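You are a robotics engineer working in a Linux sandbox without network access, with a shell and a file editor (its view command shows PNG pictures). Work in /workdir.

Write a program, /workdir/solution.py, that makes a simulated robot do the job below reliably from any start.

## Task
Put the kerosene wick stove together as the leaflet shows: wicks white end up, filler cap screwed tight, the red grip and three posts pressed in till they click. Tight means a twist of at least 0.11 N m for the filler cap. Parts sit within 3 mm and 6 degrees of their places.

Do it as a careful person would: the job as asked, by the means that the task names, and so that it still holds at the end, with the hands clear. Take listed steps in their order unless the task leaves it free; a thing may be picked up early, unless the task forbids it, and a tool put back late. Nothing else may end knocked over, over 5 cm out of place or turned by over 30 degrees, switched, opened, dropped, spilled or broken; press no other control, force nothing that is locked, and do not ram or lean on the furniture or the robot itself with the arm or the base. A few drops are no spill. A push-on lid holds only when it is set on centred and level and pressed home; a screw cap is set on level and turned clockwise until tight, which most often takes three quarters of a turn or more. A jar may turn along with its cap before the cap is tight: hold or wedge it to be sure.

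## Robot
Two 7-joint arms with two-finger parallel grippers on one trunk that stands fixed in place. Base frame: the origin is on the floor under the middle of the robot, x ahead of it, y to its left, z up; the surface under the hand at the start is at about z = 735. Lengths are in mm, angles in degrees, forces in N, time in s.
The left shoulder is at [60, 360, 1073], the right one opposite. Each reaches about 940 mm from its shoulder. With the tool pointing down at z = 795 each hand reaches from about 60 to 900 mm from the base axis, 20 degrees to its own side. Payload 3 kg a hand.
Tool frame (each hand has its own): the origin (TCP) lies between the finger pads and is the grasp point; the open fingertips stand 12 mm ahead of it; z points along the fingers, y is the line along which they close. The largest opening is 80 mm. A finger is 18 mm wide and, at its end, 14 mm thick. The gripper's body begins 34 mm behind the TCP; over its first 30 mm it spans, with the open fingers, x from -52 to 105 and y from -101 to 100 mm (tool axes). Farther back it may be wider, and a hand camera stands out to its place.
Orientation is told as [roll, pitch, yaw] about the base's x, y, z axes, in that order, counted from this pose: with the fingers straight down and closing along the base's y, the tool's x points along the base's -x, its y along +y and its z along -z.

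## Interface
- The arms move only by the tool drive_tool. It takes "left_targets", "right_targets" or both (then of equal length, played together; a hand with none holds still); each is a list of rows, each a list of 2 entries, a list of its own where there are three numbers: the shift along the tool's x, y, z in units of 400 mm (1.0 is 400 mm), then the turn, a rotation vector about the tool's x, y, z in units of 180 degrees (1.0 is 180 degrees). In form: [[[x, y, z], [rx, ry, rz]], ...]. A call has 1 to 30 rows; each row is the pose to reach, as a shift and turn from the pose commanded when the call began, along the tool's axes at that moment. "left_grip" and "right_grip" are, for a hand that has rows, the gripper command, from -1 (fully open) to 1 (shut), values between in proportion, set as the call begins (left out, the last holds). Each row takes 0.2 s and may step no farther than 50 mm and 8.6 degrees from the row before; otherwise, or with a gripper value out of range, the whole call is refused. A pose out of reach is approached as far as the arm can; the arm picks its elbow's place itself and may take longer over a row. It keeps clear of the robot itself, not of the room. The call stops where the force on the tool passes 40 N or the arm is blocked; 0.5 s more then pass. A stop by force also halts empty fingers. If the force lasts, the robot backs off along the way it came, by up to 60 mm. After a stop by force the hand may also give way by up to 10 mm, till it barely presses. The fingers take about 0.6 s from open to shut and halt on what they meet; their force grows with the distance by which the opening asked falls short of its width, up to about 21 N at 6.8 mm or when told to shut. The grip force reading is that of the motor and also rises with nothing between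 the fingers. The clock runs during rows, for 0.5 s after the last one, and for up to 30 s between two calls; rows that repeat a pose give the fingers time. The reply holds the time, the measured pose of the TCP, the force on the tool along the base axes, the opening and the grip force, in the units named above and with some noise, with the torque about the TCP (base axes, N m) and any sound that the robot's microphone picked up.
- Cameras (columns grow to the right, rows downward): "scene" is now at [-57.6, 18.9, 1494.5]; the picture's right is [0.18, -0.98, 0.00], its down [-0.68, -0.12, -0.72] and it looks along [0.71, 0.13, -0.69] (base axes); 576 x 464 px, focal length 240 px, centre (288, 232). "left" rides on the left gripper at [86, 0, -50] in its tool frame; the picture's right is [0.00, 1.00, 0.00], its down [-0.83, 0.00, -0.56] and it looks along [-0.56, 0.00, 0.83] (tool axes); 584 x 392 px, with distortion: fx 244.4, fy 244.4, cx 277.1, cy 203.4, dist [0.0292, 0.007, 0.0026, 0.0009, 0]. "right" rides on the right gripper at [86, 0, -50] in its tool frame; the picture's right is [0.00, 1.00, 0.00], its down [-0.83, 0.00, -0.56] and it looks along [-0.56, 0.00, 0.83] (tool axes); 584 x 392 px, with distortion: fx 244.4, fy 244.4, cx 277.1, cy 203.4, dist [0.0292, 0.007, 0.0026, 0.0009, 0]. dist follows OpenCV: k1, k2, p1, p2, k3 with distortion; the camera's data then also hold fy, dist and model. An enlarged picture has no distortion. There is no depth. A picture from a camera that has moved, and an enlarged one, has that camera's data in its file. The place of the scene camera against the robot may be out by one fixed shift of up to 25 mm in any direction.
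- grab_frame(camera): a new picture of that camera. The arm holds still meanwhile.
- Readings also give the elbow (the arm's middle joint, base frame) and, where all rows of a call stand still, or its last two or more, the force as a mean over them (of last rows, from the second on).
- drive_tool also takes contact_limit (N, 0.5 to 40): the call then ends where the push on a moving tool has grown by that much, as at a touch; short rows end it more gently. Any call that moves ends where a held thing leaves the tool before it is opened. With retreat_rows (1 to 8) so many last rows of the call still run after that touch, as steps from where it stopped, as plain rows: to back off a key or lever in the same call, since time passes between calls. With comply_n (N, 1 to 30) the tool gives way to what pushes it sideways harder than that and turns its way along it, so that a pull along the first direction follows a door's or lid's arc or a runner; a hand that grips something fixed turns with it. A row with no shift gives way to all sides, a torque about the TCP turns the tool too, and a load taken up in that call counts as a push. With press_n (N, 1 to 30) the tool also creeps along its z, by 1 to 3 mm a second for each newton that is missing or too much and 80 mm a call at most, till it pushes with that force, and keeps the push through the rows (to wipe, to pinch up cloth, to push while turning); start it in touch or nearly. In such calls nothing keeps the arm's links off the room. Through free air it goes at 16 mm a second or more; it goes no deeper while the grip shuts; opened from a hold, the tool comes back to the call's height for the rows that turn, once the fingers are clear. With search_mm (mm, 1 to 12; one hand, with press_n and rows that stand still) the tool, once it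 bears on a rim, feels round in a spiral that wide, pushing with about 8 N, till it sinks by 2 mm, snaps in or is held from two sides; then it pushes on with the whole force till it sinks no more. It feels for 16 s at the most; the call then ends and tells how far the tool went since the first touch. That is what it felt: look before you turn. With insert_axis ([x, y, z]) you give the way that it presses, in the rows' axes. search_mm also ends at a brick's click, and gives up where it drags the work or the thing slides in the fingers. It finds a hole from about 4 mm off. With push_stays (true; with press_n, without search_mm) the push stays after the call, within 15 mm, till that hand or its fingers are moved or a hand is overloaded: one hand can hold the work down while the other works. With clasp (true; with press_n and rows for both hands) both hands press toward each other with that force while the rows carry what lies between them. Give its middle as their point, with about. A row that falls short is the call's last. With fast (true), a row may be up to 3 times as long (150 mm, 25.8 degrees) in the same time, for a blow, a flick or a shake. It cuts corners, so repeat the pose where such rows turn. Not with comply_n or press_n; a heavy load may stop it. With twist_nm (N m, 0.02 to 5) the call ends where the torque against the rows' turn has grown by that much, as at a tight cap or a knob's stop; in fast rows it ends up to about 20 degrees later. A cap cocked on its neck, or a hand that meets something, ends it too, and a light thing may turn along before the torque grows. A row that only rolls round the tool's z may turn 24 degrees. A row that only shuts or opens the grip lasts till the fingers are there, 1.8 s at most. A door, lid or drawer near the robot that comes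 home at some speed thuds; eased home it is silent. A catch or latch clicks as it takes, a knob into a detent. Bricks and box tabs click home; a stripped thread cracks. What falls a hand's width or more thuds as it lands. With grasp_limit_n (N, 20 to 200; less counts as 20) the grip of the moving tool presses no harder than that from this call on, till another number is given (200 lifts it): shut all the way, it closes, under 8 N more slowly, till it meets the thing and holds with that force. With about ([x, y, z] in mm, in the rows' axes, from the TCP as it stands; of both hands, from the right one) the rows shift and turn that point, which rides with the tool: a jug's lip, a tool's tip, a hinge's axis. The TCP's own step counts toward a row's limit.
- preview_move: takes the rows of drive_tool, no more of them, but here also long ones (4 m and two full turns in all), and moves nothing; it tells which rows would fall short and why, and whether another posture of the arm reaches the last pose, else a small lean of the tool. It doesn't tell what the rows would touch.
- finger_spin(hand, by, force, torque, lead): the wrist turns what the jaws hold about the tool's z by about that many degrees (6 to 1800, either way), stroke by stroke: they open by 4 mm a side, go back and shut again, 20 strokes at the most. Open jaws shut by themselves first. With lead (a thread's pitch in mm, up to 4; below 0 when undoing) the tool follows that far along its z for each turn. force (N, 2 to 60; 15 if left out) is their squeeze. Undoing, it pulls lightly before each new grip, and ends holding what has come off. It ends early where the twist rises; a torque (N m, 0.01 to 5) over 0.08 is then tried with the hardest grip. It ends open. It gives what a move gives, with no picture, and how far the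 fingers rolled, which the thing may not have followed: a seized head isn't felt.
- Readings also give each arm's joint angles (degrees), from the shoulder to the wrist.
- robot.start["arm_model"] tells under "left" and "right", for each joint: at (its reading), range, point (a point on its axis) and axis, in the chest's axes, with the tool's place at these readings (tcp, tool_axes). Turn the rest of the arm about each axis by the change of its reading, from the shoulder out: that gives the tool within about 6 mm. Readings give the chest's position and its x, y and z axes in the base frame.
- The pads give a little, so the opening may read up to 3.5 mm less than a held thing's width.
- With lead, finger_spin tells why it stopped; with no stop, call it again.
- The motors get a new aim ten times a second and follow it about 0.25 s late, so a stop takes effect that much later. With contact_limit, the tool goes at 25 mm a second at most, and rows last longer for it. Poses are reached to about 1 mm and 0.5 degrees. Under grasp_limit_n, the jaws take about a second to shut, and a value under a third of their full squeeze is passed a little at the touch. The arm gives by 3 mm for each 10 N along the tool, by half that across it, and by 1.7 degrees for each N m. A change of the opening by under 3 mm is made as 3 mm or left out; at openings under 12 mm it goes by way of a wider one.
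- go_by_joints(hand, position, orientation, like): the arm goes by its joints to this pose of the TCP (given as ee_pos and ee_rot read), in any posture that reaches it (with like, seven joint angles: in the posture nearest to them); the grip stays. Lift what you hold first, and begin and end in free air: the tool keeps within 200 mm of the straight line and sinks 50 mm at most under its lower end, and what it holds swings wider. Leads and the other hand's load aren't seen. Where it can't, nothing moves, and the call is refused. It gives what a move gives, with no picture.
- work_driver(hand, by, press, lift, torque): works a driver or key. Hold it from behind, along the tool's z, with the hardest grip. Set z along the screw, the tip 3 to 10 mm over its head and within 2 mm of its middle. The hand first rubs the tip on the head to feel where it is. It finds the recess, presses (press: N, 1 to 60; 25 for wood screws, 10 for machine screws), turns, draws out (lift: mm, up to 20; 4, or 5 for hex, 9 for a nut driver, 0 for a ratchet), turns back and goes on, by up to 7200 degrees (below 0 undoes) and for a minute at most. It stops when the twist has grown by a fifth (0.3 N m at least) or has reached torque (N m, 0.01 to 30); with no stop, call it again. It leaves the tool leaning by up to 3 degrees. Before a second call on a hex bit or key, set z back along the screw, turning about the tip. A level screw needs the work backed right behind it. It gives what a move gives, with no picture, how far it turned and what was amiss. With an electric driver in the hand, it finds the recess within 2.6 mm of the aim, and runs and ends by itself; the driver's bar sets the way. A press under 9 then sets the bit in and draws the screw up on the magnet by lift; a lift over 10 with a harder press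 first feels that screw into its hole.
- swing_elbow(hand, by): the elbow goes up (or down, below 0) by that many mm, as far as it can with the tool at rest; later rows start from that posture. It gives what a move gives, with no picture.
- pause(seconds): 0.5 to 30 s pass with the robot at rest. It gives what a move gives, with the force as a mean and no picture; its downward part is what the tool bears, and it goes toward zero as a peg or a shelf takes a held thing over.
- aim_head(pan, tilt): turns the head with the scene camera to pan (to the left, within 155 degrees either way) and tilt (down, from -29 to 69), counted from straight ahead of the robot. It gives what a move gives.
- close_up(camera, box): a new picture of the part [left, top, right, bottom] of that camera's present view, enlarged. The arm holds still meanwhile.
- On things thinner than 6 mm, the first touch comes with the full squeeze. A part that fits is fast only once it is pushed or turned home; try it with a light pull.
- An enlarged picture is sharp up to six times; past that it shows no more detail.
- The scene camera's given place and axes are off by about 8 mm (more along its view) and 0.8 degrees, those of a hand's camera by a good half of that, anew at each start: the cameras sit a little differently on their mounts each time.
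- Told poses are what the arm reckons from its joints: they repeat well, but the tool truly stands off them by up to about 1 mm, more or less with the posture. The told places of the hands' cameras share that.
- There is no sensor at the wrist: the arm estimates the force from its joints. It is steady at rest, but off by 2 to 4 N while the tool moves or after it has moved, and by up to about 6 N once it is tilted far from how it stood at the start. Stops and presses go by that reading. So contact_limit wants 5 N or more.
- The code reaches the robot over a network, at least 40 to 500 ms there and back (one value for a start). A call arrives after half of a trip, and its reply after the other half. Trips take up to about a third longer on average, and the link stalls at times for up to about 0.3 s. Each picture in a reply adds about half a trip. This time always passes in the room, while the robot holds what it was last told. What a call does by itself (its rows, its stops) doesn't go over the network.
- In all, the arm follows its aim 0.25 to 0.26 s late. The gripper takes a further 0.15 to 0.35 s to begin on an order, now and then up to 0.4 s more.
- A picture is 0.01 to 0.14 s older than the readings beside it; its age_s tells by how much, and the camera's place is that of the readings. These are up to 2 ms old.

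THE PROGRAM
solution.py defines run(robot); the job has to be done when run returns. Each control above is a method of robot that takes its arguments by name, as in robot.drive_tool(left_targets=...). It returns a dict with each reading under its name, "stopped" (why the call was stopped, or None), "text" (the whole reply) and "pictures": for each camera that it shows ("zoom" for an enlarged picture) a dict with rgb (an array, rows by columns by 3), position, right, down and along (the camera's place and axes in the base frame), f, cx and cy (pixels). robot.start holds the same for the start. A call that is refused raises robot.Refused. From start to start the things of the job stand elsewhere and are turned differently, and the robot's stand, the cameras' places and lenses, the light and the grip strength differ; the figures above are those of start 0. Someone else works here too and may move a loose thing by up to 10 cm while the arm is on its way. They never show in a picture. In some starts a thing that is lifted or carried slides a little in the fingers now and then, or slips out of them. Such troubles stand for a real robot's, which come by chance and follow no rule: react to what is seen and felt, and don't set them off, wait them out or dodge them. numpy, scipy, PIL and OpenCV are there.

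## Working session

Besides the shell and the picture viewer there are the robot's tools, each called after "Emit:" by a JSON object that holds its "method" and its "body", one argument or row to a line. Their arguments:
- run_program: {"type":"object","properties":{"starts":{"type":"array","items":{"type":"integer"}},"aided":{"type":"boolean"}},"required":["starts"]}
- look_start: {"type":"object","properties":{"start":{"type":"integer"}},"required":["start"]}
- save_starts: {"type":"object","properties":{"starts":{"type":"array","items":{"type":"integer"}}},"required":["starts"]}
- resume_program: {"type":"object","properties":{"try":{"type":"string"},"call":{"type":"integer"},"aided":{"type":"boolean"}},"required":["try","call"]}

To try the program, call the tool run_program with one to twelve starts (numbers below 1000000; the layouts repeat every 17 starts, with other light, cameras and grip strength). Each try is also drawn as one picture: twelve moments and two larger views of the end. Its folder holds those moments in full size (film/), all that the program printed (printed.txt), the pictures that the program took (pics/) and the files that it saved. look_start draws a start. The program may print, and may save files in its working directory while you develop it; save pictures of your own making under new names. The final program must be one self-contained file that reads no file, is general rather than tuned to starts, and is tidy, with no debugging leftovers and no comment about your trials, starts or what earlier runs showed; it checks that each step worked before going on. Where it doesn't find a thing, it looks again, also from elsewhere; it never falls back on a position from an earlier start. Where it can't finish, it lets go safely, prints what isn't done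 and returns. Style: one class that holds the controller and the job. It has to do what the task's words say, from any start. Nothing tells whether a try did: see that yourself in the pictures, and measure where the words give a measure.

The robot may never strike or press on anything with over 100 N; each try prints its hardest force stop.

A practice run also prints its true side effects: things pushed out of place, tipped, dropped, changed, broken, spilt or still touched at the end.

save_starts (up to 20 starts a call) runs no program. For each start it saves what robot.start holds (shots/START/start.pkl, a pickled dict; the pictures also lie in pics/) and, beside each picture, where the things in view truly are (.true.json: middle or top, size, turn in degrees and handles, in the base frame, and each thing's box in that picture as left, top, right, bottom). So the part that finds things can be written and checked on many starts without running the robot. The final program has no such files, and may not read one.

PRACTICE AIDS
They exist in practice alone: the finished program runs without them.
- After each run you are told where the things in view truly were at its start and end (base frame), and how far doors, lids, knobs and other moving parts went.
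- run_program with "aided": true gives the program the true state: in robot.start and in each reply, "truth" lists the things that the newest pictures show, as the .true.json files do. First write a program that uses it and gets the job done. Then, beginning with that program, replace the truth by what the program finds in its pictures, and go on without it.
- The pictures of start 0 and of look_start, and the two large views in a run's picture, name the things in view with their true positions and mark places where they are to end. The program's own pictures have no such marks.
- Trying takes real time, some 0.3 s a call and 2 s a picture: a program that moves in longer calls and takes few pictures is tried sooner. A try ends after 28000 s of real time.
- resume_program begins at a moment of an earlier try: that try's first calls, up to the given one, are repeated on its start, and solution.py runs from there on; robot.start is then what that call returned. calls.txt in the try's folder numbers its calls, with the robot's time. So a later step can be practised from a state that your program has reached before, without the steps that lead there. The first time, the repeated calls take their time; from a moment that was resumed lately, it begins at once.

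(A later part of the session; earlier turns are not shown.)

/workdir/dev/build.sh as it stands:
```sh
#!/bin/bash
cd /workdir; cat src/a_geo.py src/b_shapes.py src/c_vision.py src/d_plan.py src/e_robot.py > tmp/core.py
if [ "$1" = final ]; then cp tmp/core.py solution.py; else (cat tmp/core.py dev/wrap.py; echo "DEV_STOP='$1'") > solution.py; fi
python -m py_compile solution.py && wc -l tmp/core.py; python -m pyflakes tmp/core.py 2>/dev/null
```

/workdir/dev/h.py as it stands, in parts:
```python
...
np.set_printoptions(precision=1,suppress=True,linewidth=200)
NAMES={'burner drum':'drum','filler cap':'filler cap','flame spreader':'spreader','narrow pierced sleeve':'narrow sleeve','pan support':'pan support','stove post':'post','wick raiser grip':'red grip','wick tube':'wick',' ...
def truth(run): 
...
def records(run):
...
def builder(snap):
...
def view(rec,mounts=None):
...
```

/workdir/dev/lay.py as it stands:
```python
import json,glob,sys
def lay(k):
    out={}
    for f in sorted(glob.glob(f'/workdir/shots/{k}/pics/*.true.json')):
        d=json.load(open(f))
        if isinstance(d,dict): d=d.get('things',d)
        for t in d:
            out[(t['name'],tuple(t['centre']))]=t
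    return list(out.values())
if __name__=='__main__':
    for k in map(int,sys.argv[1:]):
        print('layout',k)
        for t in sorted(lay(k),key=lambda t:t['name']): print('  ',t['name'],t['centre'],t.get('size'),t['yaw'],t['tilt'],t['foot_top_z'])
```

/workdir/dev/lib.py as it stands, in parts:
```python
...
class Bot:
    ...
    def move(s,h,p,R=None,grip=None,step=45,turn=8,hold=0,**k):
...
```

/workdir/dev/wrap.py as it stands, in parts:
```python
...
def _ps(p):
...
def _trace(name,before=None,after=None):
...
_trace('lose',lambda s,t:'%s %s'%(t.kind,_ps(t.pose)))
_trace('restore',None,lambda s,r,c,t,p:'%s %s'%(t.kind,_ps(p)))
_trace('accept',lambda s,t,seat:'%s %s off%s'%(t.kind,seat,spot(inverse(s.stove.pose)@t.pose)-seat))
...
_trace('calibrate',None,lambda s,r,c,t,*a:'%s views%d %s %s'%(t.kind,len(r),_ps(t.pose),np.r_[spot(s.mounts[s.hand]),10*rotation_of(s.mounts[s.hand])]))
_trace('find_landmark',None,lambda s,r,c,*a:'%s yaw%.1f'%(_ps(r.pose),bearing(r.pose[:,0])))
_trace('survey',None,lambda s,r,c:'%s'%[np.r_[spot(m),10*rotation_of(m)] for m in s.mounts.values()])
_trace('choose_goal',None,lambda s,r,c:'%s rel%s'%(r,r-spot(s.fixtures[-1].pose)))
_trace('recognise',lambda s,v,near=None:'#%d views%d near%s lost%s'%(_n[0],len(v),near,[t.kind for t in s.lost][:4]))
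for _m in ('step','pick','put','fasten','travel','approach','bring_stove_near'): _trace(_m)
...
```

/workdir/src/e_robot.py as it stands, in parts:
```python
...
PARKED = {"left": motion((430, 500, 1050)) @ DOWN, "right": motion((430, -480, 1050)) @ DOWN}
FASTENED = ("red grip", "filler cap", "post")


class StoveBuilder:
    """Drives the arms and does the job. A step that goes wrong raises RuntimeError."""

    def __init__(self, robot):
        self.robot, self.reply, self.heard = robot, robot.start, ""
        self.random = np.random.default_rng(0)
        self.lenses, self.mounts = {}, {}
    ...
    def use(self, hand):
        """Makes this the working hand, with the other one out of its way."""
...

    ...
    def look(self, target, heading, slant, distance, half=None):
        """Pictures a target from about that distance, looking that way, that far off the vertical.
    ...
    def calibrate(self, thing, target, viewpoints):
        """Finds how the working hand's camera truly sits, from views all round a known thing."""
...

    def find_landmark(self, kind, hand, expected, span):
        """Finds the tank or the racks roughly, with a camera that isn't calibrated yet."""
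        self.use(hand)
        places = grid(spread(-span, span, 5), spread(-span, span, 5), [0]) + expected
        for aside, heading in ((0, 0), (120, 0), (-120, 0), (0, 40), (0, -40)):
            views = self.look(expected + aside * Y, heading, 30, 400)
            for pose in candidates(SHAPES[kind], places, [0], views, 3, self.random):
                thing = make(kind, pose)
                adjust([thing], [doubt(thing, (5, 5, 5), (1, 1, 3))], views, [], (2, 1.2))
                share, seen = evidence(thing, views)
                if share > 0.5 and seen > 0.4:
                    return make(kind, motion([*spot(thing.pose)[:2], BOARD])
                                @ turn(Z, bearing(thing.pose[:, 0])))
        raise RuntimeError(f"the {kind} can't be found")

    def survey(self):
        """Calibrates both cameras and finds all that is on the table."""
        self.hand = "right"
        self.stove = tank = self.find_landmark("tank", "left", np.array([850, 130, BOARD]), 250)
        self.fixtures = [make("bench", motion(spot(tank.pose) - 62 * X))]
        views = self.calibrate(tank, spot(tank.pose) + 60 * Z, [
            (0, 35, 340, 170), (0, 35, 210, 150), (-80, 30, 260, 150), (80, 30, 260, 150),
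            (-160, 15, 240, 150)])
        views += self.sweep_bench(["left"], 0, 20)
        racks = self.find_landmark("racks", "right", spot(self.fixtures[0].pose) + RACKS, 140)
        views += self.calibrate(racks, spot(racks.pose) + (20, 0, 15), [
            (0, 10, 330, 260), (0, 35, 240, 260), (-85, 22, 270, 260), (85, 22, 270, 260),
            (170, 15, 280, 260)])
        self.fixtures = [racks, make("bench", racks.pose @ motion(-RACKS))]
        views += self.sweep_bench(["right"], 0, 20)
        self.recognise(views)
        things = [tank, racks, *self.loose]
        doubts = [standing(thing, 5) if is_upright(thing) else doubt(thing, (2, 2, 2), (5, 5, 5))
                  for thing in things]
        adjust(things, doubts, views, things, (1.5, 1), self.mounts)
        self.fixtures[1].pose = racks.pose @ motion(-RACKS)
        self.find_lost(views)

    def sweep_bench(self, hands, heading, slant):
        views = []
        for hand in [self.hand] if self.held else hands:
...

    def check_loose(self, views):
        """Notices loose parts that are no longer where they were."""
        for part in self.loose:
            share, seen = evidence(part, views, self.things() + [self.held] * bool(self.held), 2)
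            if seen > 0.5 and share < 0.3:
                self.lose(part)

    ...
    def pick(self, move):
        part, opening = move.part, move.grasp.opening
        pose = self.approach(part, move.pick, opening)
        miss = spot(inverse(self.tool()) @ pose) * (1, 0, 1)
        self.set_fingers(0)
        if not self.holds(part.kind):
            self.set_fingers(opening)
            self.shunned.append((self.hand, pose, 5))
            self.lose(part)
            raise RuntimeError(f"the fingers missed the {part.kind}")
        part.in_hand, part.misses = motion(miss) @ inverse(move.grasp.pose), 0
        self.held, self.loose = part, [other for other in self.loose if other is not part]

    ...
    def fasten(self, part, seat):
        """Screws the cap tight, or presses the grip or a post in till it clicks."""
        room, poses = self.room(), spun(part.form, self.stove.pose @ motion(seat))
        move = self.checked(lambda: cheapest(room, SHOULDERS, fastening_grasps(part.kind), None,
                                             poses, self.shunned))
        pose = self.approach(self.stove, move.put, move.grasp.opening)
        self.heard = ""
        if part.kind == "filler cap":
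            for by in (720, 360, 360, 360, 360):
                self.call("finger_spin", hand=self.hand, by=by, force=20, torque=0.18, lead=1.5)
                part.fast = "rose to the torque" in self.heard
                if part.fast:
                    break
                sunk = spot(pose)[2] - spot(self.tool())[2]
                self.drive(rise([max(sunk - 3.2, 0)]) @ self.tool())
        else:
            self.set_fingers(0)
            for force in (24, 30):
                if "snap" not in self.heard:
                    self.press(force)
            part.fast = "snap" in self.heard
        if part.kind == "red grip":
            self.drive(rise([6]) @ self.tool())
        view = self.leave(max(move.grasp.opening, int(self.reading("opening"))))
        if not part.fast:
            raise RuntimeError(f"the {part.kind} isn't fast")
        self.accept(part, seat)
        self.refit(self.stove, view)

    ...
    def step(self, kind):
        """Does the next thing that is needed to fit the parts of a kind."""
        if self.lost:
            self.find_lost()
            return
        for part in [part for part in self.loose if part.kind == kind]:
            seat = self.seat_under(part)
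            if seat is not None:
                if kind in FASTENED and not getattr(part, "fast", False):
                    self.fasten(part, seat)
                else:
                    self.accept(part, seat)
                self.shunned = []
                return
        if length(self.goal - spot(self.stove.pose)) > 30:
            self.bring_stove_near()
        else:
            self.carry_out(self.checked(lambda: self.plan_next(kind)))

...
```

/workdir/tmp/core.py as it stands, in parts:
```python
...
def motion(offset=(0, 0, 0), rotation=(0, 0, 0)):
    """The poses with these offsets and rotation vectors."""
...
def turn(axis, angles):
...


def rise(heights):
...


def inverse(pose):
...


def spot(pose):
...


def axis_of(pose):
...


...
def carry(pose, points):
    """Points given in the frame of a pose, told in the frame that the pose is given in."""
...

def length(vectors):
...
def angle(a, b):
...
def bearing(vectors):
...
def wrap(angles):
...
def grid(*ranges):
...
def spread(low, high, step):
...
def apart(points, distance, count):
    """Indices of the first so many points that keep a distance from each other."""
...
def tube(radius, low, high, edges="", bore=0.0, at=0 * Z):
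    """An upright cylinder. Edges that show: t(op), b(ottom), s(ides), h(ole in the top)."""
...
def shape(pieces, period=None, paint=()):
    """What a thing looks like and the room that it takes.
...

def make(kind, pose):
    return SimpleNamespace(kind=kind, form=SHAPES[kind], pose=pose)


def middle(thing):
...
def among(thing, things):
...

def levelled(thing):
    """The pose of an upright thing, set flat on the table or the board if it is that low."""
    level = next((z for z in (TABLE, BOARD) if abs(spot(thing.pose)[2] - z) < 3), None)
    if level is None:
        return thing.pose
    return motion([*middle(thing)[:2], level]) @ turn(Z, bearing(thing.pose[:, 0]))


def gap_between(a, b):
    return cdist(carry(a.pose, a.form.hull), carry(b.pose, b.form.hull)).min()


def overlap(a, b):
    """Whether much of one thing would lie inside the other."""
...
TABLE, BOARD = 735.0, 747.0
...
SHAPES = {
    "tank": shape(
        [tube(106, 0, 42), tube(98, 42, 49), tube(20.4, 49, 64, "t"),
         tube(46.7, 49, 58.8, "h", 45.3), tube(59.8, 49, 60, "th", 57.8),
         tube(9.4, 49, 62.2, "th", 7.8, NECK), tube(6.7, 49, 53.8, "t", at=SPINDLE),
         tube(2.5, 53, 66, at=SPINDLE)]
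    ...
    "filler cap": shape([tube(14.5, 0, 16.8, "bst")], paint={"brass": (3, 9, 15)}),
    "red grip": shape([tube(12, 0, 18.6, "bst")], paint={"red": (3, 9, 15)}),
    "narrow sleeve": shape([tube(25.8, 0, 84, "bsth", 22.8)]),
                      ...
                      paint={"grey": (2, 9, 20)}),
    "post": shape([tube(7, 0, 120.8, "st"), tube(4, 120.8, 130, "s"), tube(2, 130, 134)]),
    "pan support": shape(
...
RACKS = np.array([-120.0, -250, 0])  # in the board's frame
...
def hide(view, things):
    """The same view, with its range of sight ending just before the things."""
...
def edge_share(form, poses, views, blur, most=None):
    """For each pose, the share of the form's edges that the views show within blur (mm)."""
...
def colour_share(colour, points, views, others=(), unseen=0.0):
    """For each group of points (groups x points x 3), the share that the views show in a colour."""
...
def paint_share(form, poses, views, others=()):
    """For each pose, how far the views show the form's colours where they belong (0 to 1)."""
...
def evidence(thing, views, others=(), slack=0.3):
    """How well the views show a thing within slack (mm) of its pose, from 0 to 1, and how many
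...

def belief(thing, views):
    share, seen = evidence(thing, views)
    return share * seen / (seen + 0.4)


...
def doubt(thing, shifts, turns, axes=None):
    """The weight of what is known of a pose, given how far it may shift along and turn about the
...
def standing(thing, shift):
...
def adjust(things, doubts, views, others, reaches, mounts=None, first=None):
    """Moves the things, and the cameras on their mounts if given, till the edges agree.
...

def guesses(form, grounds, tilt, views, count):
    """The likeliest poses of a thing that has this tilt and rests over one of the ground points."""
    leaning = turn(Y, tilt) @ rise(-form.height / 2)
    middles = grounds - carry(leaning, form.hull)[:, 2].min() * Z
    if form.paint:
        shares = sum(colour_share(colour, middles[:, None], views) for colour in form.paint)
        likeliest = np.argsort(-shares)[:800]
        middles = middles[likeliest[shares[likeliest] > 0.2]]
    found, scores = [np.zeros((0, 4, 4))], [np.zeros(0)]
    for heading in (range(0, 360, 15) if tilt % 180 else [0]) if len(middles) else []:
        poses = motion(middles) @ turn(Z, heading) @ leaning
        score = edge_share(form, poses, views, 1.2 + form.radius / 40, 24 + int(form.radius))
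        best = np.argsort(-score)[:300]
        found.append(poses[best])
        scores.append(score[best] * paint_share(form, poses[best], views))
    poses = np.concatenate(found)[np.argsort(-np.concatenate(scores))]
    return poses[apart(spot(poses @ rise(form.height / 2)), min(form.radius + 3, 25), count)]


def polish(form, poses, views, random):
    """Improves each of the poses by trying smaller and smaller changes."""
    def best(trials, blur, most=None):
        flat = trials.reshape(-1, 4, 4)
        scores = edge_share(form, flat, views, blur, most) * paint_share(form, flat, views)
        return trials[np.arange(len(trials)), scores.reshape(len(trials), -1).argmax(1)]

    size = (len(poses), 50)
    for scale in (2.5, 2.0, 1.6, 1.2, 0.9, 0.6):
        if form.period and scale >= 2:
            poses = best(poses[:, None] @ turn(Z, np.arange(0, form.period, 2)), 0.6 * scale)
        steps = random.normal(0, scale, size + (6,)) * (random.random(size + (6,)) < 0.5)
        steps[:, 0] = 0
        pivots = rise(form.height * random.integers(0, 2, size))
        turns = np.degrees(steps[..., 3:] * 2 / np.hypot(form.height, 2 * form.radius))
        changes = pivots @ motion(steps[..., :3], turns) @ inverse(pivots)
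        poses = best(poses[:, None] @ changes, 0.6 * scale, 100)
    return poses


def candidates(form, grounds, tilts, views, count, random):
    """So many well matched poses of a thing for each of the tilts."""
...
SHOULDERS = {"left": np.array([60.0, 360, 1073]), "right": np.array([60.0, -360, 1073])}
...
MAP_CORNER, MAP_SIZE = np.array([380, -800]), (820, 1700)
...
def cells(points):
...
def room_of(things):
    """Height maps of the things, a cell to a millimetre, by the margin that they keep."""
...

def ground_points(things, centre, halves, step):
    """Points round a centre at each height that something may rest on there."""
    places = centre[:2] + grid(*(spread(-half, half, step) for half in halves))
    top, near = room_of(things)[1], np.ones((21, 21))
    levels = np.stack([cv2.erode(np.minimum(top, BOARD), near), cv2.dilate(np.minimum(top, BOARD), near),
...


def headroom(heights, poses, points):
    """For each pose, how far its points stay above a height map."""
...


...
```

View /workdir/tmp/a.png

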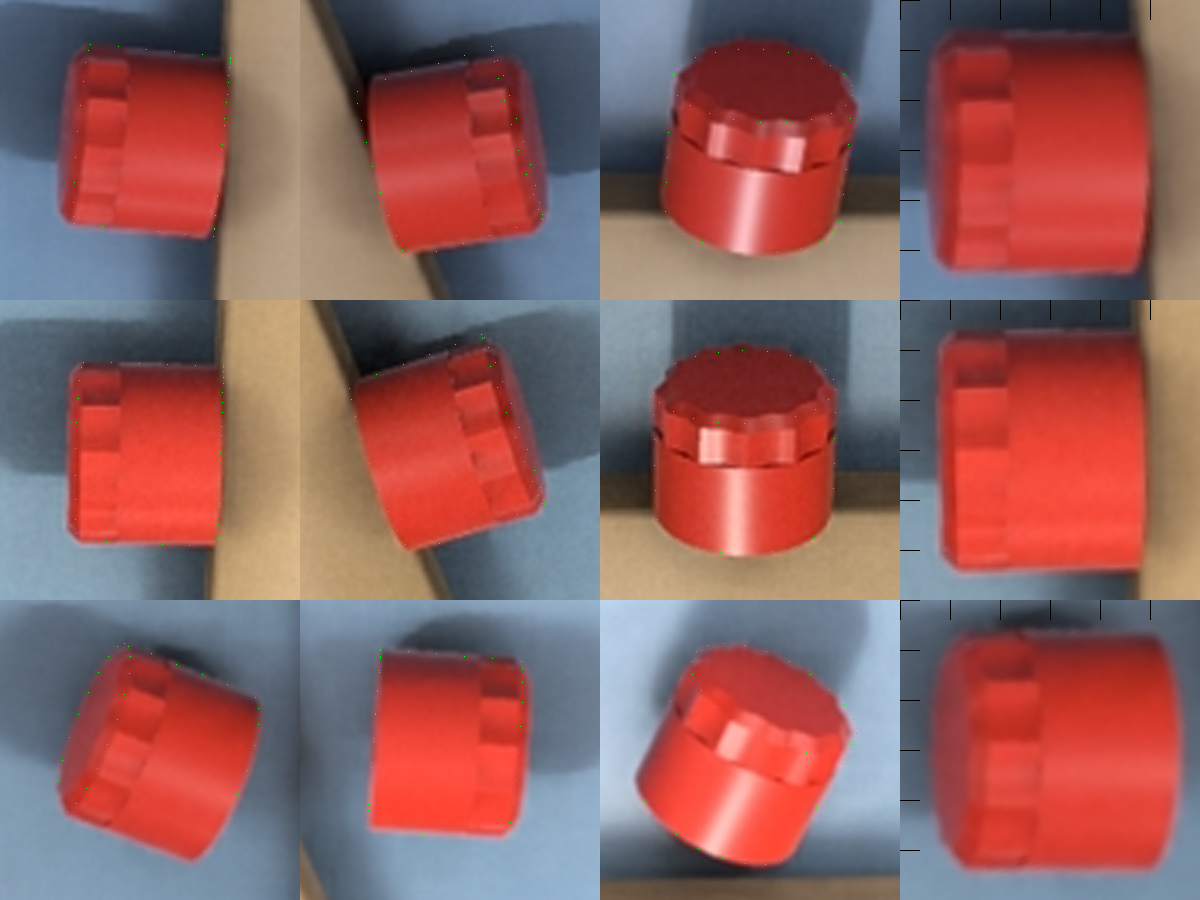

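```bash
cd /workdir; python - <<'E'
import re
def sub(p,a,b,n=1):
    s=open(p).read(); assert s.count(a)>=1,(p,a[:50]); open(p,'w').write(s.replace(a,b) if n==0 else s.replace(a,b,n))
def cut(p,a,b,new):
    s=open(p).read(); i=s.index(a); j=s.index(b,i) if b else len(s); open(p,'w').write(s[:i]+new+s[j:])
open('dev/ed.py','w').write('''A,B,C,D,E=('/workdir/src/%s.py'%n for n in('a_geo','b_shapes','c_vision','d_plan','e_robot')); W='/workdir/dev/wrap.py'
def sub(p,a,b):
    s=open(p).read(); assert s.count(a)==1,(p,s.count(a),a[:60]); open(p,'w').write(s.replace(a,b))
def cut(p,a,b,new):
    s=open(p).read(); assert s.count(a)==1,(p,s.count(a),a[:60]); i=s.index(a); j=s.index(b,i+1) if b else len(s); open(p,'w').write(s[:i]+new+s[j:])
''')
import sys; sys.path.insert(0,'dev')
from ed import *
sub(B,'''    "red grip": shape([tube(12, 0, 18.6, "bst")], paint={"red": (3, 9, 15)}),''',
'''    "red grip": shape([tube(11.7, 0, 13.3, "bs"), tube(12, 13.3, 18.6, "bst")],
                      paint={"red": (3, 9, 15)}),''')
sub(B,'''    "post": shape([tube(7, 0, 120.8, "st"), tube(4, 120.8, 130, "s"), tube(2, 130, 134)]),''',
'''    "post": shape([tube(7, 0, 120.8, "st"), tube(4, 120.8, 130, "s"), tube(2, 130, 134)],
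                  paint={"grey": (95, 110, 125)}),''')
sub(B,'''def make(kind, pose):
    return SimpleNamespace(kind=kind, form=SHAPES[kind], pose=pose)''','''def make(kind, pose, form=None):
    return SimpleNamespace(kind=kind, form=form or SHAPES[kind], pose=pose, searches=0, fast=False)''')
cut(B,'def levelled(thing):','def gap_between','')
cut(C,'def guesses(form',None,'''def guesses(form, grounds, tilt, views, count):
    """The likeliest poses of a thing that has this tilt and rests over one of the ground points."""
    leaning = turn(Y, tilt) @ rise(-form.height / 2)
    middles = grounds - carry(leaning, form.hull)[:, 2].min() * Z
    if form.paint and (tilt or form.height < 50):
        shares = sum(colour_share(colour, middles[:, None], views) for colour in form.paint)
        likeliest = np.argsort(-shares)[:6000 if "grey" in form.paint else 600]
        middles = middles[likeliest[shares[likeliest] > 0.2]]
    found, scores = [np.zeros((0, 4, 4))], [np.zeros(0)]
    for heading in (range(0, 360, 15) if tilt % 180 else [0]) if len(middles) else []:
        poses = motion(middles) @ turn(Z, heading) @ leaning
        score = edge_share(form, poses, views, 1.2 + form.radius / 40, 24 + int(form.radius))
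        best = np.argsort(-score)[:300]
        found.append(poses[best])
        scores.append(score[best] * paint_share(form, poses[best], views))
    poses = np.concatenate(found)[np.argsort(-np.concatenate(scores))]
    return poses[apart(spot(poses @ rise(form.height / 2)), min(form.radius + 3, 25), count)]


def rested(form, poses, ground):
    """The poses lifted out of the bench, or let down onto what is under them."""
    sunk, afloat = -headroom(ground.bench, poses, form.hull), headroom(ground.tops, poses, form.hull)
    return rise(np.maximum(sunk, 0) - np.maximum(afloat, 0)) @ poses


def polish(form, poses, leaning, ground, views, random):
    """Improves each pose by trying smaller and smaller changes. Only leaning ones may tilt."""
    def best(trials, blur, most=None):
        flat = rested(form, trials.reshape(-1, 4, 4), ground)
        scores = edge_share(form, flat, views, blur, most) * paint_share(form, flat, views)
        chosen = scores.reshape(len(trials), -1).argmax(1)
        return flat.reshape(trials.shape)[np.arange(len(trials)), chosen]

    size = (len(poses), 50)
    for scale in (2.5, 2.0, 1.6, 1.2, 0.9, 0.6):
        if form.period and scale >= 2:
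            poses = best(poses[:, None] @ turn(Z, np.arange(0, form.period, 2)), 0.6 * scale)
        steps = random.normal(0, scale, size + (6,)) * (random.random(size + (6,)) < 0.6)
        steps[:, 0] = steps[~leaning, :, 2:5] = 0
        pivots = motion(spot(poses[:, None] @ rise(form.height * random.integers(0, 2, size))))
        turns = np.degrees(steps[..., 3:] * 2 / np.hypot(form.height, 2 * form.radius))
        changes = pivots @ motion(steps[..., :3], turns) @ inverse(pivots)
        poses = best(changes @ poses[:, None], 0.6 * scale, 100)
    return poses


def candidates(model, ground, tilts, views, count, random):
    """Well matched copies of a thing, so many for each tilt, the most believable first.

    At a tilt that is no multiple of 90 degrees the thing leans on something, at any angle.
    """
    form, found = model.form, []
    groups = [guesses(form, ground.points, tilt, views, count) for tilt in tilts]
    leaning = np.repeat([tilt % 90 != 0 for tilt in tilts], [len(group) for group in groups])
    poses = np.concatenate(groups)
    if not len(poses) or not views:
        return []
    poses, leaning = np.r_[poses, groups[0]], np.r_[leaning, np.ones(len(groups[0]), bool)]
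    over = rise(form.height) @ turn(X, 180)
    for pose, leans in zip(polish(form, poses, leaning, ground, views, random), leaning):
        for pose in [pose, pose @ over] if abs(pose[2, 2]) < 0.9 else [pose]:
            thing, give = make(model.kind, pose, form), 8 if leans else 0.1
            if belief(thing, views, 1) > 0.3:
                adjust([thing], [doubt(thing, (3, 3, give / 10), (give, give, 8))], views, [], (1.5, 1))
                thing.belief = (belief(thing, views, 0.3) - 0.04 * leans
                                - 0.03 * (axis_of(thing.pose)[2] < 0.9))
                found.append(thing)
    return sorted(found, key=lambda thing: -thing.belief)
''')
sub(C,'''def belief(thing, views):
    share, seen = evidence(thing, views)''','''def belief(thing, views, slack):
    share, seen = evidence(thing, views, (), slack)''')
cut(D,'def ground_points(','def headroom','''def ground_of(things, centre, halves, step):
    """What a part may rest on: height maps, and points at each such height round a centre."""
    places = centre[:2] + grid(*(spread(-half, half, step) for half in halves))
    tops, near = room_of(things)[1], np.ones((21, 21))
    bench = np.minimum(tops, BOARD)
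    levels = np.stack([cv2.erode(bench, near), cv2.dilate(bench, near), tops])[:, *cells(places)]
    keep = np.r_[[levels[0] > 0], np.diff(levels, axis=0) > 5] & (levels < 900)
    points = np.vstack([np.c_[places, level][mask] for level, mask in zip(levels, keep)])
    return SimpleNamespace(points=points, tops=tops, bench=cv2.erode(bench, near[:7, :7]))


''')
cut(E,'    def find_landmark(','    def check_loose','''    def find_landmark(self, kind, hand, expected, span):
        """Finds the tank or the racks roughly, with a camera that isn't calibrated yet."""
        self.use(hand)
        ground = SimpleNamespace(
            points=grid(spread(-span, span, 5), spread(-span, span, 5), [0]) + expected,
            bench=np.full(MAP_SIZE, TABLE), tops=np.full(MAP_SIZE, BOARD + 30))
        for aside, heading in ((0, 0), (120, 0), (-120, 0), (0, 40), (0, -40)):
            views = self.look(expected + aside * Y, heading, 30, 400)
            for thing in candidates(make(kind, None), ground, [0], views, 3, self.random):
                adjust([thing], [doubt(thing, (5, 5, 5), (1, 1, 3))], views, [], (2, 1.2))
                share, seen = evidence(thing, views)
                if share > 0.5 and seen > 0.4:
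                    return make(kind, motion([*spot(thing.pose)[:2], BOARD])
                                @ turn(Z, bearing(thing.pose[:, 0])))
        raise RuntimeError(f"the {kind} can't be found")

    def survey(self):
        """Calibrates both cameras and finds all that is on the table."""
        self.hand = "right"
        self.stove = tank = self.find_landmark("tank", "left", np.array([850, 130, BOARD]), 250)
        self.fixtures = [make("bench", motion(spot(tank.pose) - 62 * X))]
        views = self.calibrate(tank, spot(tank.pose) + 60 * Z, [
            (0, 35, 340, 170), (0, 35, 210, 150), (-80, 30, 260, 150), (80, 30, 260, 150),
            (-160, 15, 240, 150)])
        views += self.sweep_bench(["left"], 0, 20)
        racks = self.find_landmark("racks", "right", spot(self.fixtures[0].pose) + RACKS, 140)
        views += self.calibrate(racks, spot(racks.pose) + (20, 0, 15), [
            (0, 10, 330, 260), (0, 35, 240, 260), (-85, 22, 270, 260), (85, 22, 270, 260),
            (170, 15, 280, 260)])
        self.fixtures = [racks, make("bench", racks.pose @ motion(-RACKS))]
        views += self.sweep_bench(["right"], 0, 20)
        self.recognise(views)
        things = [tank, racks, *self.loose]
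        adjust(things, [standing(thing, 5) for thing in things], views, things, (1.5, 1), self.mounts)
        self.fixtures[1].pose = racks.pose @ motion(-RACKS)
        while self.lost:
            self.find_lost()

    def sweep_bench(self, hands, heading, slant):
        views = []
        for hand in [self.hand] if self.held else hands:
            self.use(hand)
            for y in (360, 200, 40) if hand == "left" else (-90, -240, -390):
                views += self.look(spot(self.fixtures[-1].pose) + (-50, y, 0), heading, slant, 340)
        return views

    def find_lost(self):
        """Looks for a lost thing: closely where it was last seen, then wider, then everywhere."""
        thing, hands = self.lost[0], sorted(SHOULDERS, key=lambda hand: hand != self.hand)
        attempt, stage = divmod(thing.searches, 3)
        thing.searches += 1
        if attempt > 3:
            raise LookupError(f"the {thing.kind} can't be found")
        if thing.pose is None or stage == 2:
            thing.searches = 3 * attempt + 3
            views = self.sweep_bench(hands, *[(50, 25), (-50, 25), (0, 5), (0, 40)][attempt])
            self.check_loose(views)
            self.recognise(views)
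            return
        place, views = np.array([*middle(thing)[:2], BOARD + 15]), []
        if not self.held:
            self.use(min(hands, key=lambda h: length(place - SHOULDERS[h]) - 120 * (h == self.hand)))
        sides = [(-90, 28), (0, 25), (90, 28)] if stage == 0 else [(130, 20), (0, 5), (-130, 20)]
        for heading, slant in sides:
            views += self.look(place, heading + 25 * attempt, slant, 280, 190 + 150 * stage)
        self.check_loose(views)
        self.recognise(views, place, 140 + 100 * stage)

    def recognise(self, views, near=None, span=None):
        """Searches the views for the lost things, within a span of a place or all over the table.

        What seems to lie or lean in a search all over stays lost till it was seen from nearby.
        """
        views = [hide(view, [t for t in self.things() if t.kind != "bench"]) for view in views]
        centre, halves = spot(self.fixtures[-1].pose) - 20 * X, (215, 560)
        if span:
            centre, halves = near, (span, span)
        wanted = [thing for thing in self.lost if not span or thing.pose is None
                  or length(middle(thing) - near) < span]
        seen = list(self.loose)
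        for kind in sorted({thing.kind for thing in wanted}, key=lambda k: -len(SHAPES[k].skin)):
            missing = [thing for thing in wanted if thing.kind == kind]
            form = missing[0].form
            ground = ground_of(self.things(), centre, halves, 3 + form.radius / 20)
            for tilts, least in SEARCHES.get(kind, SEARCHES["any"]):
                count = None
                while missing and len(missing) != count:
                    count = len(missing)
                    for found in candidates(missing[0], ground, tilts, views, count + 1, self.random):
                        if missing and found.belief > least and not any(
                                overlap(found, other) for other in seen):
                            missing.sort(key=lambda thing: thing.pose is not None
                                         and -length(middle(thing) - middle(found)))
                            self.restore(missing.pop(), found, bool(span))
                            seen.append(found)
                            views = [hide(view, [found]) for view in views]

    def restore(self, thing, found, closely):
        thing.pose = found.pose
        if closely or found.belief > 0.55 and angle(axis_of(found.pose), Z) < 1:
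            thing.searches, self.lost = 0, [other for other in self.lost if other is not thing]
            if thing is not self.stove:
                self.loose.append(thing)

''')
sub(E,'''FASTENED = ("red grip", "filler cap", "post")
''','''FASTENED = ("red grip", "filler cap", "post")

# The tilts to search a thing in, one group after the other, and the belief that a find needs.
SEARCHES = {
    "red grip": [([0, 45, 90, 180], 0.4)], "filler cap": [([0, 45, 90, 180], 0.4)],
    "spreader": [([0], 0.6), ([0, 35, 145, 180], 0.42)], "tank": [([0], 0.42)],
    "wick": [([0], 0.6), ([0, 20, 45, 70, 90, 110], 0.38)], "any": [([0], 0.42), ([90, 80], 0.5)],
}
''')
sub(E,'''not getattr(part, "fast", False)''','not part.fast')
sub(E,'''        part.in_hand, part.misses = motion(miss) @ inverse(move.grasp.pose), 0''','''        part.in_hand = motion(miss) @ inverse(move.grasp.pose)''')
sub(W,"_trace('restore',None,lambda s,r,c,t,p:'%s %s'%(t.kind,_ps(p)))","_trace('restore',None,lambda s,r,c,t,f,cl:'%s %s mid%s b%.2f %s'%(t.kind,_ps(f.pose),middle(f),f.belief,'HINT' if among(t,s.lost) else ''))")
sub(W,"lambda s,v,near=None:","lambda s,v,near=None,span=None:")
E
cat > dev/h2.py <<'E'
from h import *
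def report(t,T,tag=''):
    c=min((x for x in T if x[0]==t.kind),key=lambda x:length(x[1]-middle(t))); e=middle(t)-c[1]; tl=angle(axis_of(t.pose),Z)
    return (length(e[:2])>2.2 or abs(e[2])>2.5 or abs(tl-c[2])>2 or c[2]>2 or t.b<.6 or tag),'   %s%s e%s t%.0f@%.0f/%d b%.2f'%(tag,t.kind,e,tl,bearing(axis_of(t.pose)),c[2],t.b)
for run in [r for a in sys.argv[1:] for r in sorted(glob.glob(a))]:
    R=records(run); snap=R[-1]['snap']; V=[view(r,snap['mounts']) for r in R[:-1]]; T=truth(run)
    S=[v for v in V if 'survey' in v.where and 'find_landmark' not in v.where]; N=[v for v in V if 'survey' not in v.where]
    b=builder(snap); t0=time.time(); old=b.restore
    def restore(t,f,c): t.b=f.belief; old(t,f,c)
    b.restore=restore
    b.recognise(S); print(run,len(S),len(N),'%.0fs'%(time.time()-t0),'min b %.2f'%min(t.b for t in b.loose))
    for t in b.loose:
        bad,s=report(t,T)
        if bad: print(s)
    for t in b.lost: print('   MISSING '+t.kind if t.pose is None else report(t,T,'hint ')[1])
    for i,c in enumerate(sorted([t for t in T if t[2]>3 and t[0] in('wick','red grip','wide sleeve')],key=lambda t:t[1][1])):
        n=len(b.loose); t0=time.time(); b.recognise(N[3*i:3*i+3],np.r_[c[1][:2],762],140)
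        for t in b.loose[n:]: print(report(t,T,'study ')[1],'%.0fs'%(time.time()-t0))
    print('   still lost',[t.kind for t in b.lost]) if b.lost else 0
    sys.stdout.flush()
E
dev/build.sh; export OMP_NUM_THREADS=1 OPENBLAS_NUM_THREADS=1; python dev/h2.py 'runs/018_start1*' runs/018_start2 > tmp/o1 2>&1 & python dev/h2.py 'runs/018_start[3-9]' > tmp/o2 2>&1; wait; cat tmp/o1 tmp/o2
```

```text
1458 tmp/core.py
runs/018_start10 6 13 44s min b 0.59
   drum e[-0.6  0.2 -0. ] t0@-128/0 b0.60
   wide sleeve e[ 0.8  2.8 -0. ] t0@-95/0 b0.66
   pan support e[-1.6 -1.3  1.2] t0@-125/0 b0.59
   hint red grip e[-1.3  0.  -2.7] t180@145/90 b0.50
   hint filler cap e[-0.1 -0.8 -0.6] t0@139/0 b0.54
   MISSING wick
   hint wick e[5.  0.2 2.7] t3@133/0 b0.42
   hint wick e[ 0.5 -0.6 -0.1] t0@157/0 b0.46
   hint wick e[ 0.2 -0.6 -0.1] t0@89/0 b0.38
   hint wick e[ 0.9  0.9 -0.1] t0@125/0 b0.41
   hint wick e[ 0.3 -1.1  0. ] t4@66/0 b0.42
   hint spreader e[-0.1 -0.8  0.5] t0@62/0 b0.54
   MISSING post
   hint post e[243.8 376.6 -61.8] t90@-90/0 b0.51
   hint post e[241.8 141.2 -60. ] t90@91/0 b0.58
   still lost ['red grip', 'filler cap', 'wick', 'wick', 'wick', 'wick', 'wick', 'wick', 'spreader', 'post', 'post', 'post']
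runs/018_start11 6 13 102s min b 0.58
   narrow sleeve e[-0.3 -0.1 -0. ] t0@-145/0 b0.58
   hint red grip e[ 0.4 -1.1 -0.7] t0@-30/0 b0.42
   hint filler cap e[ 2.  -1.9 -0.6] t0@92/0 b0.53
   MISSING wick
   MISSING wick
   MISSING wick
   MISSING wick
   hint wick e[ 2.3  0.7 -0.1] t0@165/0 b0.45
   hint wick e[ 0.6  0.4 -0.1] t0@104/0 b0.46
   hint wide sleeve e[-346.6  573.    -3.5] t90@-0/13 b0.51
   hint drum e[ 0.3 -0.9 -0. ] t0@117/0 b0.47
   hint spreader e[ 100.1 -184.6   40.2] t141@169/0 b0.50
   MISSING post
   hint post e[228.  381.7 -47. ] t80@-101/0 b0.52
   hint post e[242.2 361.6 -60. ] t90@-89/0 b0.57
   hint pan support e[ -54.4 -545.8   76.8] t90@-0/0 b0.56
   still lost ['red grip', 'filler cap', 'wick', 'wick', 'wick', 'wick', 'wick', 'wick', 'wide sleeve', 'drum', 'spreader', 'post', 'post', 'post', 'pan support']
runs/018_start12 6 22 33s min b 0.58
   post e[ 1.5 -0.1 -0. ] t0@-141/0 b0.59
   red grip e[ 1.4 -0.1 -2.7] t0@-138/90 b0.60
   wick e[ 1.8 -0.2 -0.1] t0@-146/0 b0.58
   MISSING wick
   hint wick e[ 2.6  0.4 -0. ] t90@-178/90 b0.46
   hint wick e[ 2.4  0.6 -0. ] t90@-174/90 b0.48
   hint wide sleeve e[ 1.7 -1.  -1.8] t11@-91/11 b0.62
   hint post e[242.1 138.9 -60. ] t90@90/0 b0.59
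   study wick e[ 2.5  0.3 -0. ] t90@-179/90 b0.43 4s
   study wick e[ 2.6 -0.3 -0. ] t90@179/90 b0.42 4s
   still lost ['wick', 'wide sleeve', 'post']
runs/018_start13 6 10 32s min b 0.57
   pan support e[-1.  -0.6  1.2] t0@-103/0 b0.60
   filler cap e[ 0.2  0.  -0.6] t0@-139/0 b0.57
   MISSING wick
   MISSING wick
   hint wick e[0.5 0.1 0.2] t2@152/0 b0.51
   hint wick e[ 0.1  1.2 -0.4] t3@-89/0 b0.63
   hint post e[242.  378.1 -60. ] t90@-91/0 b0.57
   hint post e[-91.5 602.8  -0. ] t0@-0/0 b0.46
   hint post e[-92.3 577.2   0. ] t0@156/0 b0.48
   still lost ['wick', 'wick', 'wick', 'wick', 'post', 'post', 'post']
runs/018_start16 6 13 39s min b 0.58
   narrow sleeve e[-0.2 -2.3 -0. ] t0@-67/0 b0.76
   spreader e[ 0.2 -0.7  0.5] t0@-9/0 b0.58
   hint red grip e[-0.5  0.1 -2.7] t0@6/90 b0.51
   MISSING wick
   MISSING wick
   MISSING wick
   hint wick e[ 1.6 -0.4 -0.1] t0@-23/0 b0.41
   hint wick e[ 1.  -1.7 -0.1] t0@135/0 b0.43
   hint wick e[ 1.8 -0.6 -0.1] t0@-110/0 b0.47
   hint post e[245.  355.7 -64.5] t90@-93/0 b0.63
   hint post e[-104.1   65.3    0. ] t0@3/0 b0.43
   still lost ['red grip', 'wick', 'wick', 'wick', 'wick', 'wick', 'wick', 'post', 'post']
runs/018_start2 6 16 28s min b 0.58
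   red grip e[ 0.8 -0.6 -2.7] t0@121/90 b0.61
   wick e[ 0.7  0.6 -0.1] t0@-153/0 b0.58
   MISSING wick
   hint wick e[ 0.8  0.6 -0.1] t0@-136/0 b0.46
   hint wick e[ 1.3 -0.1 -0. ] t90@-177/90 b0.50
   hint wick e[ 1.  -0.5 -0.1] t0@18/0 b0.53
   hint wick e[0.6 0.1 0.9] t1@16/0 b0.57
   hint post e[226.1 378.6 -44.9] t78@-103/0 b0.59
   hint post e[-93.3   2.9   0.8] t2@-178/0 b0.53
   hint post e[-93.4  20.4   0.6] t4@-122/0 b0.53
   study wick e[ 0.3 -0.4 -0.1] t0@51/0 b0.46 3s
   still lost ['wick', 'wick', 'wick', 'wick', 'post', 'post', 'post']
runs/018_start3 6 13 22s min b 0.57
   post e[ 0.5  1.2 -0. ] t0@-146/0 b0.57
   hint red grip e[ 0.8  0.4 -0.7] t180@39/0 b0.70
   hint wick e[ 0.9  0.9 -0. ] t90@179/90 b0.47
   hint post e[242.3 375.8 -60. ] t90@-89/0 b0.58
   hint post e[ 0.7  1.  -0. ] t0@-143/0 b0.53
   still lost ['red grip', 'wick', 'post', 'post']
runs/018_start4 6 13 33s min b 0.60
   pan support e[-1.9 -0.2  1.2] t0@-73/0 b0.60
   MISSING wick
   hint wick e[ 0.  -0.   7.7] t0@75/0 b0.44
   hint wick e[ 2.4  3.6 -0.1] t0@-169/13 b0.52
   hint post e[222.5 384.4 -42.9] t78@-104/0 b0.59
   hint post e[241.  378.4 -60. ] t90@-91/0 b0.62
   still lost ['wick', 'wick', 'wick', 'post', 'post']
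runs/018_start5 6 13 46s min b 0.57
   wide sleeve e[-1.9  6.6  0. ] t0@13/0 b0.57
   narrow sleeve e[-0.1  2.1 -0. ] t0@124/0 b0.60
   hint red grip e[ 1.5  1.4 -0.7] t180@-69/0 b0.47
   hint filler cap e[ 1.4  2.8 -0.6] t0@-143/0 b0.50
   MISSING wick
   MISSING wick
   MISSING wick
   MISSING wick
   MISSING wick
   hint wick e[ 1.5  0.2 -0.1] t0@172/0 b0.48
   hint drum e[ 1.   1.7 -1.5] t0@136/0 b0.54
   hint spreader e[0.8 1.7 0.5] t0@-37/0 b0.50
   MISSING post
   hint post e[224.4 381.8 -45.6] t78@-103/0 b0.54
   hint post e[241.3 359.9 -60.8] t90@-89/0 b0.59
   hint pan support e[-1.3  1.3  1.2] t0@-95/0 b0.54
   study wick e[ 1.6  0.4 -0.1] t0@131/0 b0.47 5s
   still lost ['red grip', 'filler cap', 'wick', 'wick', 'wick', 'wick', 'wick', 'drum', 'spreader', 'post', 'post', 'post', 'pan support']
runs/018_start6 6 19 31s min b 0.56
   spreader e[-0.6  0.2  0.5] t0@-47/0 b0.57
   red grip e[ 1.4  0.1 -2.7] t0@-91/87 b0.56
   wick e[0.8 0.2 0.1] t1@-16/0 b0.58
   hint wick e[ 2.6 -0.2  1. ] t45@1/46 b0.39
   hint wick e[-0.4  5.1  2.8] t67@112/72 b0.41
   hint wick e[ 1.1  0.1 -0.1] t0@-176/0 b0.55
   hint wick e[ 1.2  0.2 -0.2] t2@-160/0 b0.59
   hint post e[244.1 149.7 -60.8] t90@90/0 b0.52
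   hint post e[226.2 382.9 -45.2] t80@-102/0 b0.57
   hint post e[243.2 357.6 -60. ] t90@-89/0 b0.58
   study wick e[-0.3  1.3 -0.1] t0@176/0 b0.45 4s
   study wick e[ 9.  -0.2 16.4] t21@-2/46 b0.42 4s
   still lost ['wick', 'wick', 'post', 'post', 'post']
runs/018_start7 6 16 44s min b 0.56
   post e[-0.4  0.3 -0. ] t0@72/0 b0.56
   wick e[ 0.2 -0.2 -0.1] t0@144/0 b0.56
   wick e[-0.5 -1.  -0.1] t0@170/0 b0.56
   wick e[ 0.3 -0.2 -0.1] t0@119/0 b0.56
   MISSING wick
   hint wick e[ 0.7 -0.1 -0. ] t90@176/90 b0.41
   hint wick e[ 0.3  0.5 -0. ] t90@-179/90 b0.42
   hint spreader e[0.2 0.1 0.5] t0@-86/0 b0.53
   hint post e[242.  361.1 -60. ] t90@-89/0 b0.54
   hint post e[-0.6  0.4  0. ] t0@33/0 b0.50
   hint pan support e[-2.4  0.1  1.2] t0@-99/0 b0.54
   study wick e[ 0.3  0.6 -0. ] t90@-180/90 b0.39 4s
   still lost ['wick', 'wick', 'spreader', 'post', 'post', 'pan support']
runs/018_start9 6 13 24s min b 0.57
   pan support e[-1.4 -1.   1.2] t0@-105/0 b0.60
   post e[ 0.  -0.2  0. ] t0@54/0 b0.57
   MISSING wick
   MISSING wick
   MISSING wick
   hint wick e[-0.   0.2 -0. ] t90@-179/90 b0.46
   hint post e[-107.3   86.   -12. ] t0@15/0 b0.44
   hint post e[-95.  -17.8   1.8] t3@143/0 b0.49
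   still lost ['wick', 'wick', 'wick', 'wick', 'post', 'post']
```

```bash
cd /workdir; python - <<'E'
import sys; sys.path.insert(0,'dev')
from ed import *
p='dev/h2.py'
sub(p,"""S=[v for v in V if 'survey' in v.where and 'find_landmark' not in v.where]; N=[v for v in V if 'survey' not in v.where]""","""S=[v for v in V if 'calibrate' in v.where or 'sweep_bench' in v.where]; N=[v for v in V if v.where[-2]=='_collect']""")
sub(p,"or t.b<.6 or tag","or t.b<.57 or tag")
sub(p,"""'   %s%s e%s t%.0f@%.0f/%d b%.2f'%(tag,t.kind,e,tl,bearing(axis_of(t.pose)),c[2],t.b)""","""' | %s%s e%s t%.0f%s/%d b%.2f'%(tag[:1],t.kind[:6],'%.0f,%.0f,%.0f'%tuple(e),tl,'@%.0f'%bearing(axis_of(t.pose)) if 1<tl<179 else '',c[2],t.b)""")
s=open(p).read().replace("if bad: print(s)","if bad: print(s,end='')").replace("report(t,T,'hint ')[1])","report(t,T,'?')[1],end='')").replace("'   MISSING '","' | MISSING '").replace("report(t,T,'study ')[1],'%.0fs'%(time.time()-t0))","report(t,T,'!')[1],end='')").replace("print('   still lost',[t.kind for t in b.lost]) if b.lost else 0","print(' LOST',[t.kind for t in b.lost])").replace("min(t.b for t in b.loose))","min(t.b for t in b.loose),end='')").replace("print(run,","print(run[9:],")
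open(p,'w').write(s)
E
cat > dev/h2.sh <<'E'
export OMP_NUM_THREADS=1 OPENBLAS_NUM_THREADS=1; cd /workdir; python dev/h2.py 'runs/018_start1*' runs/018_start2 > tmp/o1 2>&1 & python dev/h2.py 'runs/018_start[3-9]' > tmp/o2 2>&1; wait; cat tmp/o1 tmp/o2
E
bash dev/h2.sh
```

```text
Still running in the background as job /tmp/bash_jobs.1000/6432a4d5bb91 (pid 4163).
```

```bash
cd /workdir; sleep 20; cat tmp/o1 tmp/o2
```

```text
start10 16 0 154s min b 0.55 | drum e-1,2,-0 t0/0 b0.61 | wide s e1,3,-0 t0/0 b0.63 | spread e-0,-1,1 t0/0 b0.55 | wick e3,1,-0 t0/0 b0.59 | ?red gr e-1,-0,-3 t0/90 b0.51 | ?filler e-0,-4,-1 t0/0 b0.51 | MISSING wick | MISSING wick | MISSING wick | MISSING wick | ?wick e3,2,-0 t0/0 b0.53 | MISSING post | ?post e244,176,-63 t89@92/0 b0.54 | ?post e242,368,-60 t90@-90/0 b0.55 LOST ['red grip', 'filler cap', 'wick', 'wick', 'wick', 'wick', 'wick', 'post', 'post', 'post']
start11 16 0 201s min b 0.62 | ?red gr e0,-1,-1 t0/0 b0.41 | ?filler e1,-1,-1 t0/0 b0.53 | MISSING wick | MISSING wick | MISSING wick | MISSING wick | MISSING wick | MISSING wick | MISSING wide sleeve | ?drum e-3,-1,-0 t0/0 b0.48 | ?spread e0,-1,0 t0/0 b0.48 | MISSING post | ?post e244,161,-60 t90@89/0 b0.56 | ?post e243,355,-60 t90@-90/0 b0.58 | MISSING pan support LOST ['red grip', 'filler cap', 'wick', 'wick', 'wick', 'wick', 'wick', 'wick', 'wide sleeve', 'drum', 'spreader', 'post', 'post', 'post', 'pan support']
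start12 16 0 97s min b 0.61 | red gr e1,-0,-3 t0/90 b0.61 | MISSING wick | ?wick e3,-0,-0 t90@179/90 b0.54 | ?wick e3,0,-0 t90@-179/90 b0.56 | ?wide s e1,-1,-1 t11@-90/11 b0.64 | ?post e242,365,-60 t90@-91/0 b0.62 LOST ['wick', 'wick', 'wick', 'wide sleeve', 'post']
start13 16 0 80s min b 0.60 | ?red gr e0,-0,-1 t180/0 b0.67 | ?wick e-2,1,-0 t0/0 b0.42 | ?post e245,368,-63 t89@-91/0 b0.59 | ?post e-91,603,-0 t0/0 b0.46 | ?post e-92,577,0 t0/0 b0.48 LOST ['red grip', 'wick', 'post', 'post', 'post']
start3 16 0 156s min b 0.64 | ?red gr e1,0,-1 t180/0 b0.71 | ?wick e1,1,-0 t90@179/90 b0.55 | ?post e247,153,-64 t91@90/0 b0.54 | ?post e243,381,-60 t90@-90/0 b0.60 | ?pan su e-119,-111,66 t91@-0/0 b0.53 LOST ['red grip', 'wick', 'post', 'post', 'pan support']
start4 16 0 84s min b 0.60 | ?wick e1,7,-0 t9@-73/13 b0.49 | MISSING post | ?post e245,169,-64 t88@92/0 b0.61 | ?post e242,374,-60 t90@-90/0 b0.65 LOST ['wick', 'post', 'post', 'post']
start5 16 0 104s min b 0.55 | wide s e-2,7,0 t0/0 b0.55 | ?red gr e1,-5,-1 t180/0 b0.45 | ?filler e1,-1,-1 t0/0 b0.46 | MISSING wick | MISSING wick | MISSING wick | MISSING wick | MISSING wick | ?wick e1,8,-0 t0/0 b0.48 | ?drum e-2,1,-0 t0/0 b0.51 | ?spread e-0,1,0 t0/0 b0.52 | MISSING post | ?post e246,145,-65 t90@90/0 b0.54 | ?post e245,381,-65 t89@-91/0 b0.58 | ?pan su e-1,1,1 t0/0 b0.53 LOST ['red grip', 'filler cap', 'wick', 'wick', 'wick', 'wick', 'wick', 'wick', 'drum', 'spreader', 'post', 'post', 'post', 'pan support']
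start6 16 0 90s min b 0.59 | ?red gr e1,-0,-3 t0/87 b0.55 | ?wick e2,-0,1 t43@0/46 b0.53 | ?wick e0,2,0 t71@113/72 b0.55 | ?post e242,364,-60 t90@-90/0 b0.60 LOST ['red grip', 'wick', 'wick', 'post']
start7 16 0 88s min b 0.56 | post e-1,1,0 t0/0 b0.56 | wick e-0,0,-0 t0/0 b0.56 | MISSING wick | ?wick e1,-0,-0 t90@174/90 b0.49 | ?wick e1,2,-0 t90@-177/90 b0.52 | ?spread e0,0,1 t0/0 b0.53 | ?post e236,373,-54 t78@-102/0 b0.53 | ?pan su e-2,0,1 t0/0 b0.52 LOST ['wick', 'wick', 'wick', 'spreader', 'post', 'pan support']
```

```bash
cd /workdir; kill -- -$(cat /tmp/bash_jobs.1000/6432a4d5bb91/pid); cat > dev/h3.py <<'E'
from h import *
for run in sorted(glob.glob('runs/018_*')):
    k=int(run.split('start')[-1])%17; post=sorted([t[1] for t in truth(run) if t[0]=='post'],key=lambda c:c[1])[1]; Bc=post[:2]+(70,310)
    R=records(run); s=R[-1]['snap']
    L=[l.split('calibrate')[1].strip() for l in open(run+'/log.txt') if 'calibrate' in l]
    print(k,Bc,'tank',spot(s['stove'][1])[:2]-Bc-(62.5,0),'%.1f'%bearing(s['stove'][1][:,0]),'racks',spot(s['fixtures'][0][1])[:2]-Bc+(120,250),'%.1f'%bearing(s['fixtures'][0][1][:,0]),*[x.split('[')[0]+x.split(']')[1] for x in L])
E
python dev/h3.py
```

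```text
10 [797.  90.] tank [-0.6 -0.9] 0.0 racks [1.2 1.9] 0.6 tank views5  [-2.1  2.5  2.3 -3.4  0.7 -2.5 racks views5  [ 1.6 -2.7  0.  -1.6 -5.7 -4. 
11 [747. 140.] tank [-0.1 -0.2] 0.1 racks [0.4 0.2] -0.5 tank views5  [-5.4  0.8  0.8 -0.6 -3.8  1.1 racks views5  [-2.3 -2.4  3.5 -2.8 -3.2  0.2
12 [747. 190.] tank [ 0.  -0.8] 0.1 racks [1.2 0. ] -0.2 tank views5  [ 2.6 -1.3  3.9  0.   3.2 -0.8 racks views5  [-1.3  2.1  3.4 -1.7 -0.8 -3. 
13 [747. 140.] tank [-0.2 -0.2] 0.0 racks [-0.9  0.9] -0.3 tank views5  [ 3.6  2.4  8.6 -1.7  1.6 -6.9 racks views5  [ 3.8  1.5  2.4 -0.4 -0.6  0. 
16 [797.  90.] tank [-0.9 -1.6] -0.5 racks [ 1.2 -0.9] -0.1 tank views5  [-9.3 -1.1  4.6  1.3  4.7  5.2 racks views5  [-2.7  2.   1.2  0.9  1.5  1.7
2 [747.  90.] tank [0.1 0.4] 0.1 racks [0.6 0.7] -0.0 tank views5  [-5.8 -0.2  4.2 -3.   2.6  2.6 racks views5  [ 0.7 -1.9  7.3 -5.1 -1.1 -2.4
3 [747. 190.] tank [0.2 0.8] 0.2 racks [0.2 1.3] -0.1 tank views5  [ 5.5  4.6  0.1 -0.7  0.7 -4.5 racks views5  [-1.1 -2.2  3.7 -2.2 -7.6 -1.6
4 [797. 140.] tank [-0.9  0.2] -0.0 racks [-0.6  3.2] -0.0 tank views5  [-1.1  3.2  3.5  1.2  1.2 -1.9 racks views5  [ 0.2 -1.7  4.5  3.3 -2.3 -5. 
5 [747. 140.] tank [-0.6  1.3] 0.4 racks [1.1 0.7] 0.2 tank views5  [-1.8 -3.5 -5.1 -8.5 -4.1 -1.7 racks views5  [-2.  -2.1  1.5  6.8 -1.2 -2.6
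6 [747. 140.] tank [-1.5  1. ] 0.0 racks [0.8 0.1] -0.1 tank views5  [-3.7 -1.  -4.5 -4.1 -3.3 -5.7 racks views5  [-0.1 -3.4  0.2  5.5 -1.5 -0.6
7 [797. 190.] tank [0.2 0.5] 0.3 racks [-0.8  1.1] -0.3 tank views5  [ 3.1 -4.6  0.4  0.1  5.9 -1.3 racks views5  [ 4.   0.3  1.5  1.  -2.9 -0.7
9 [747.  90.] tank [-0.8 -0.5] -0.1 racks [-0.6  0.5] -0.2 tank views5  [-0.2 -1.4  8.3 -1.4 -5.9 -2.7 racks views5  [ 0.2 -5.  -1.1  0.8 -0.9 -3.2
```

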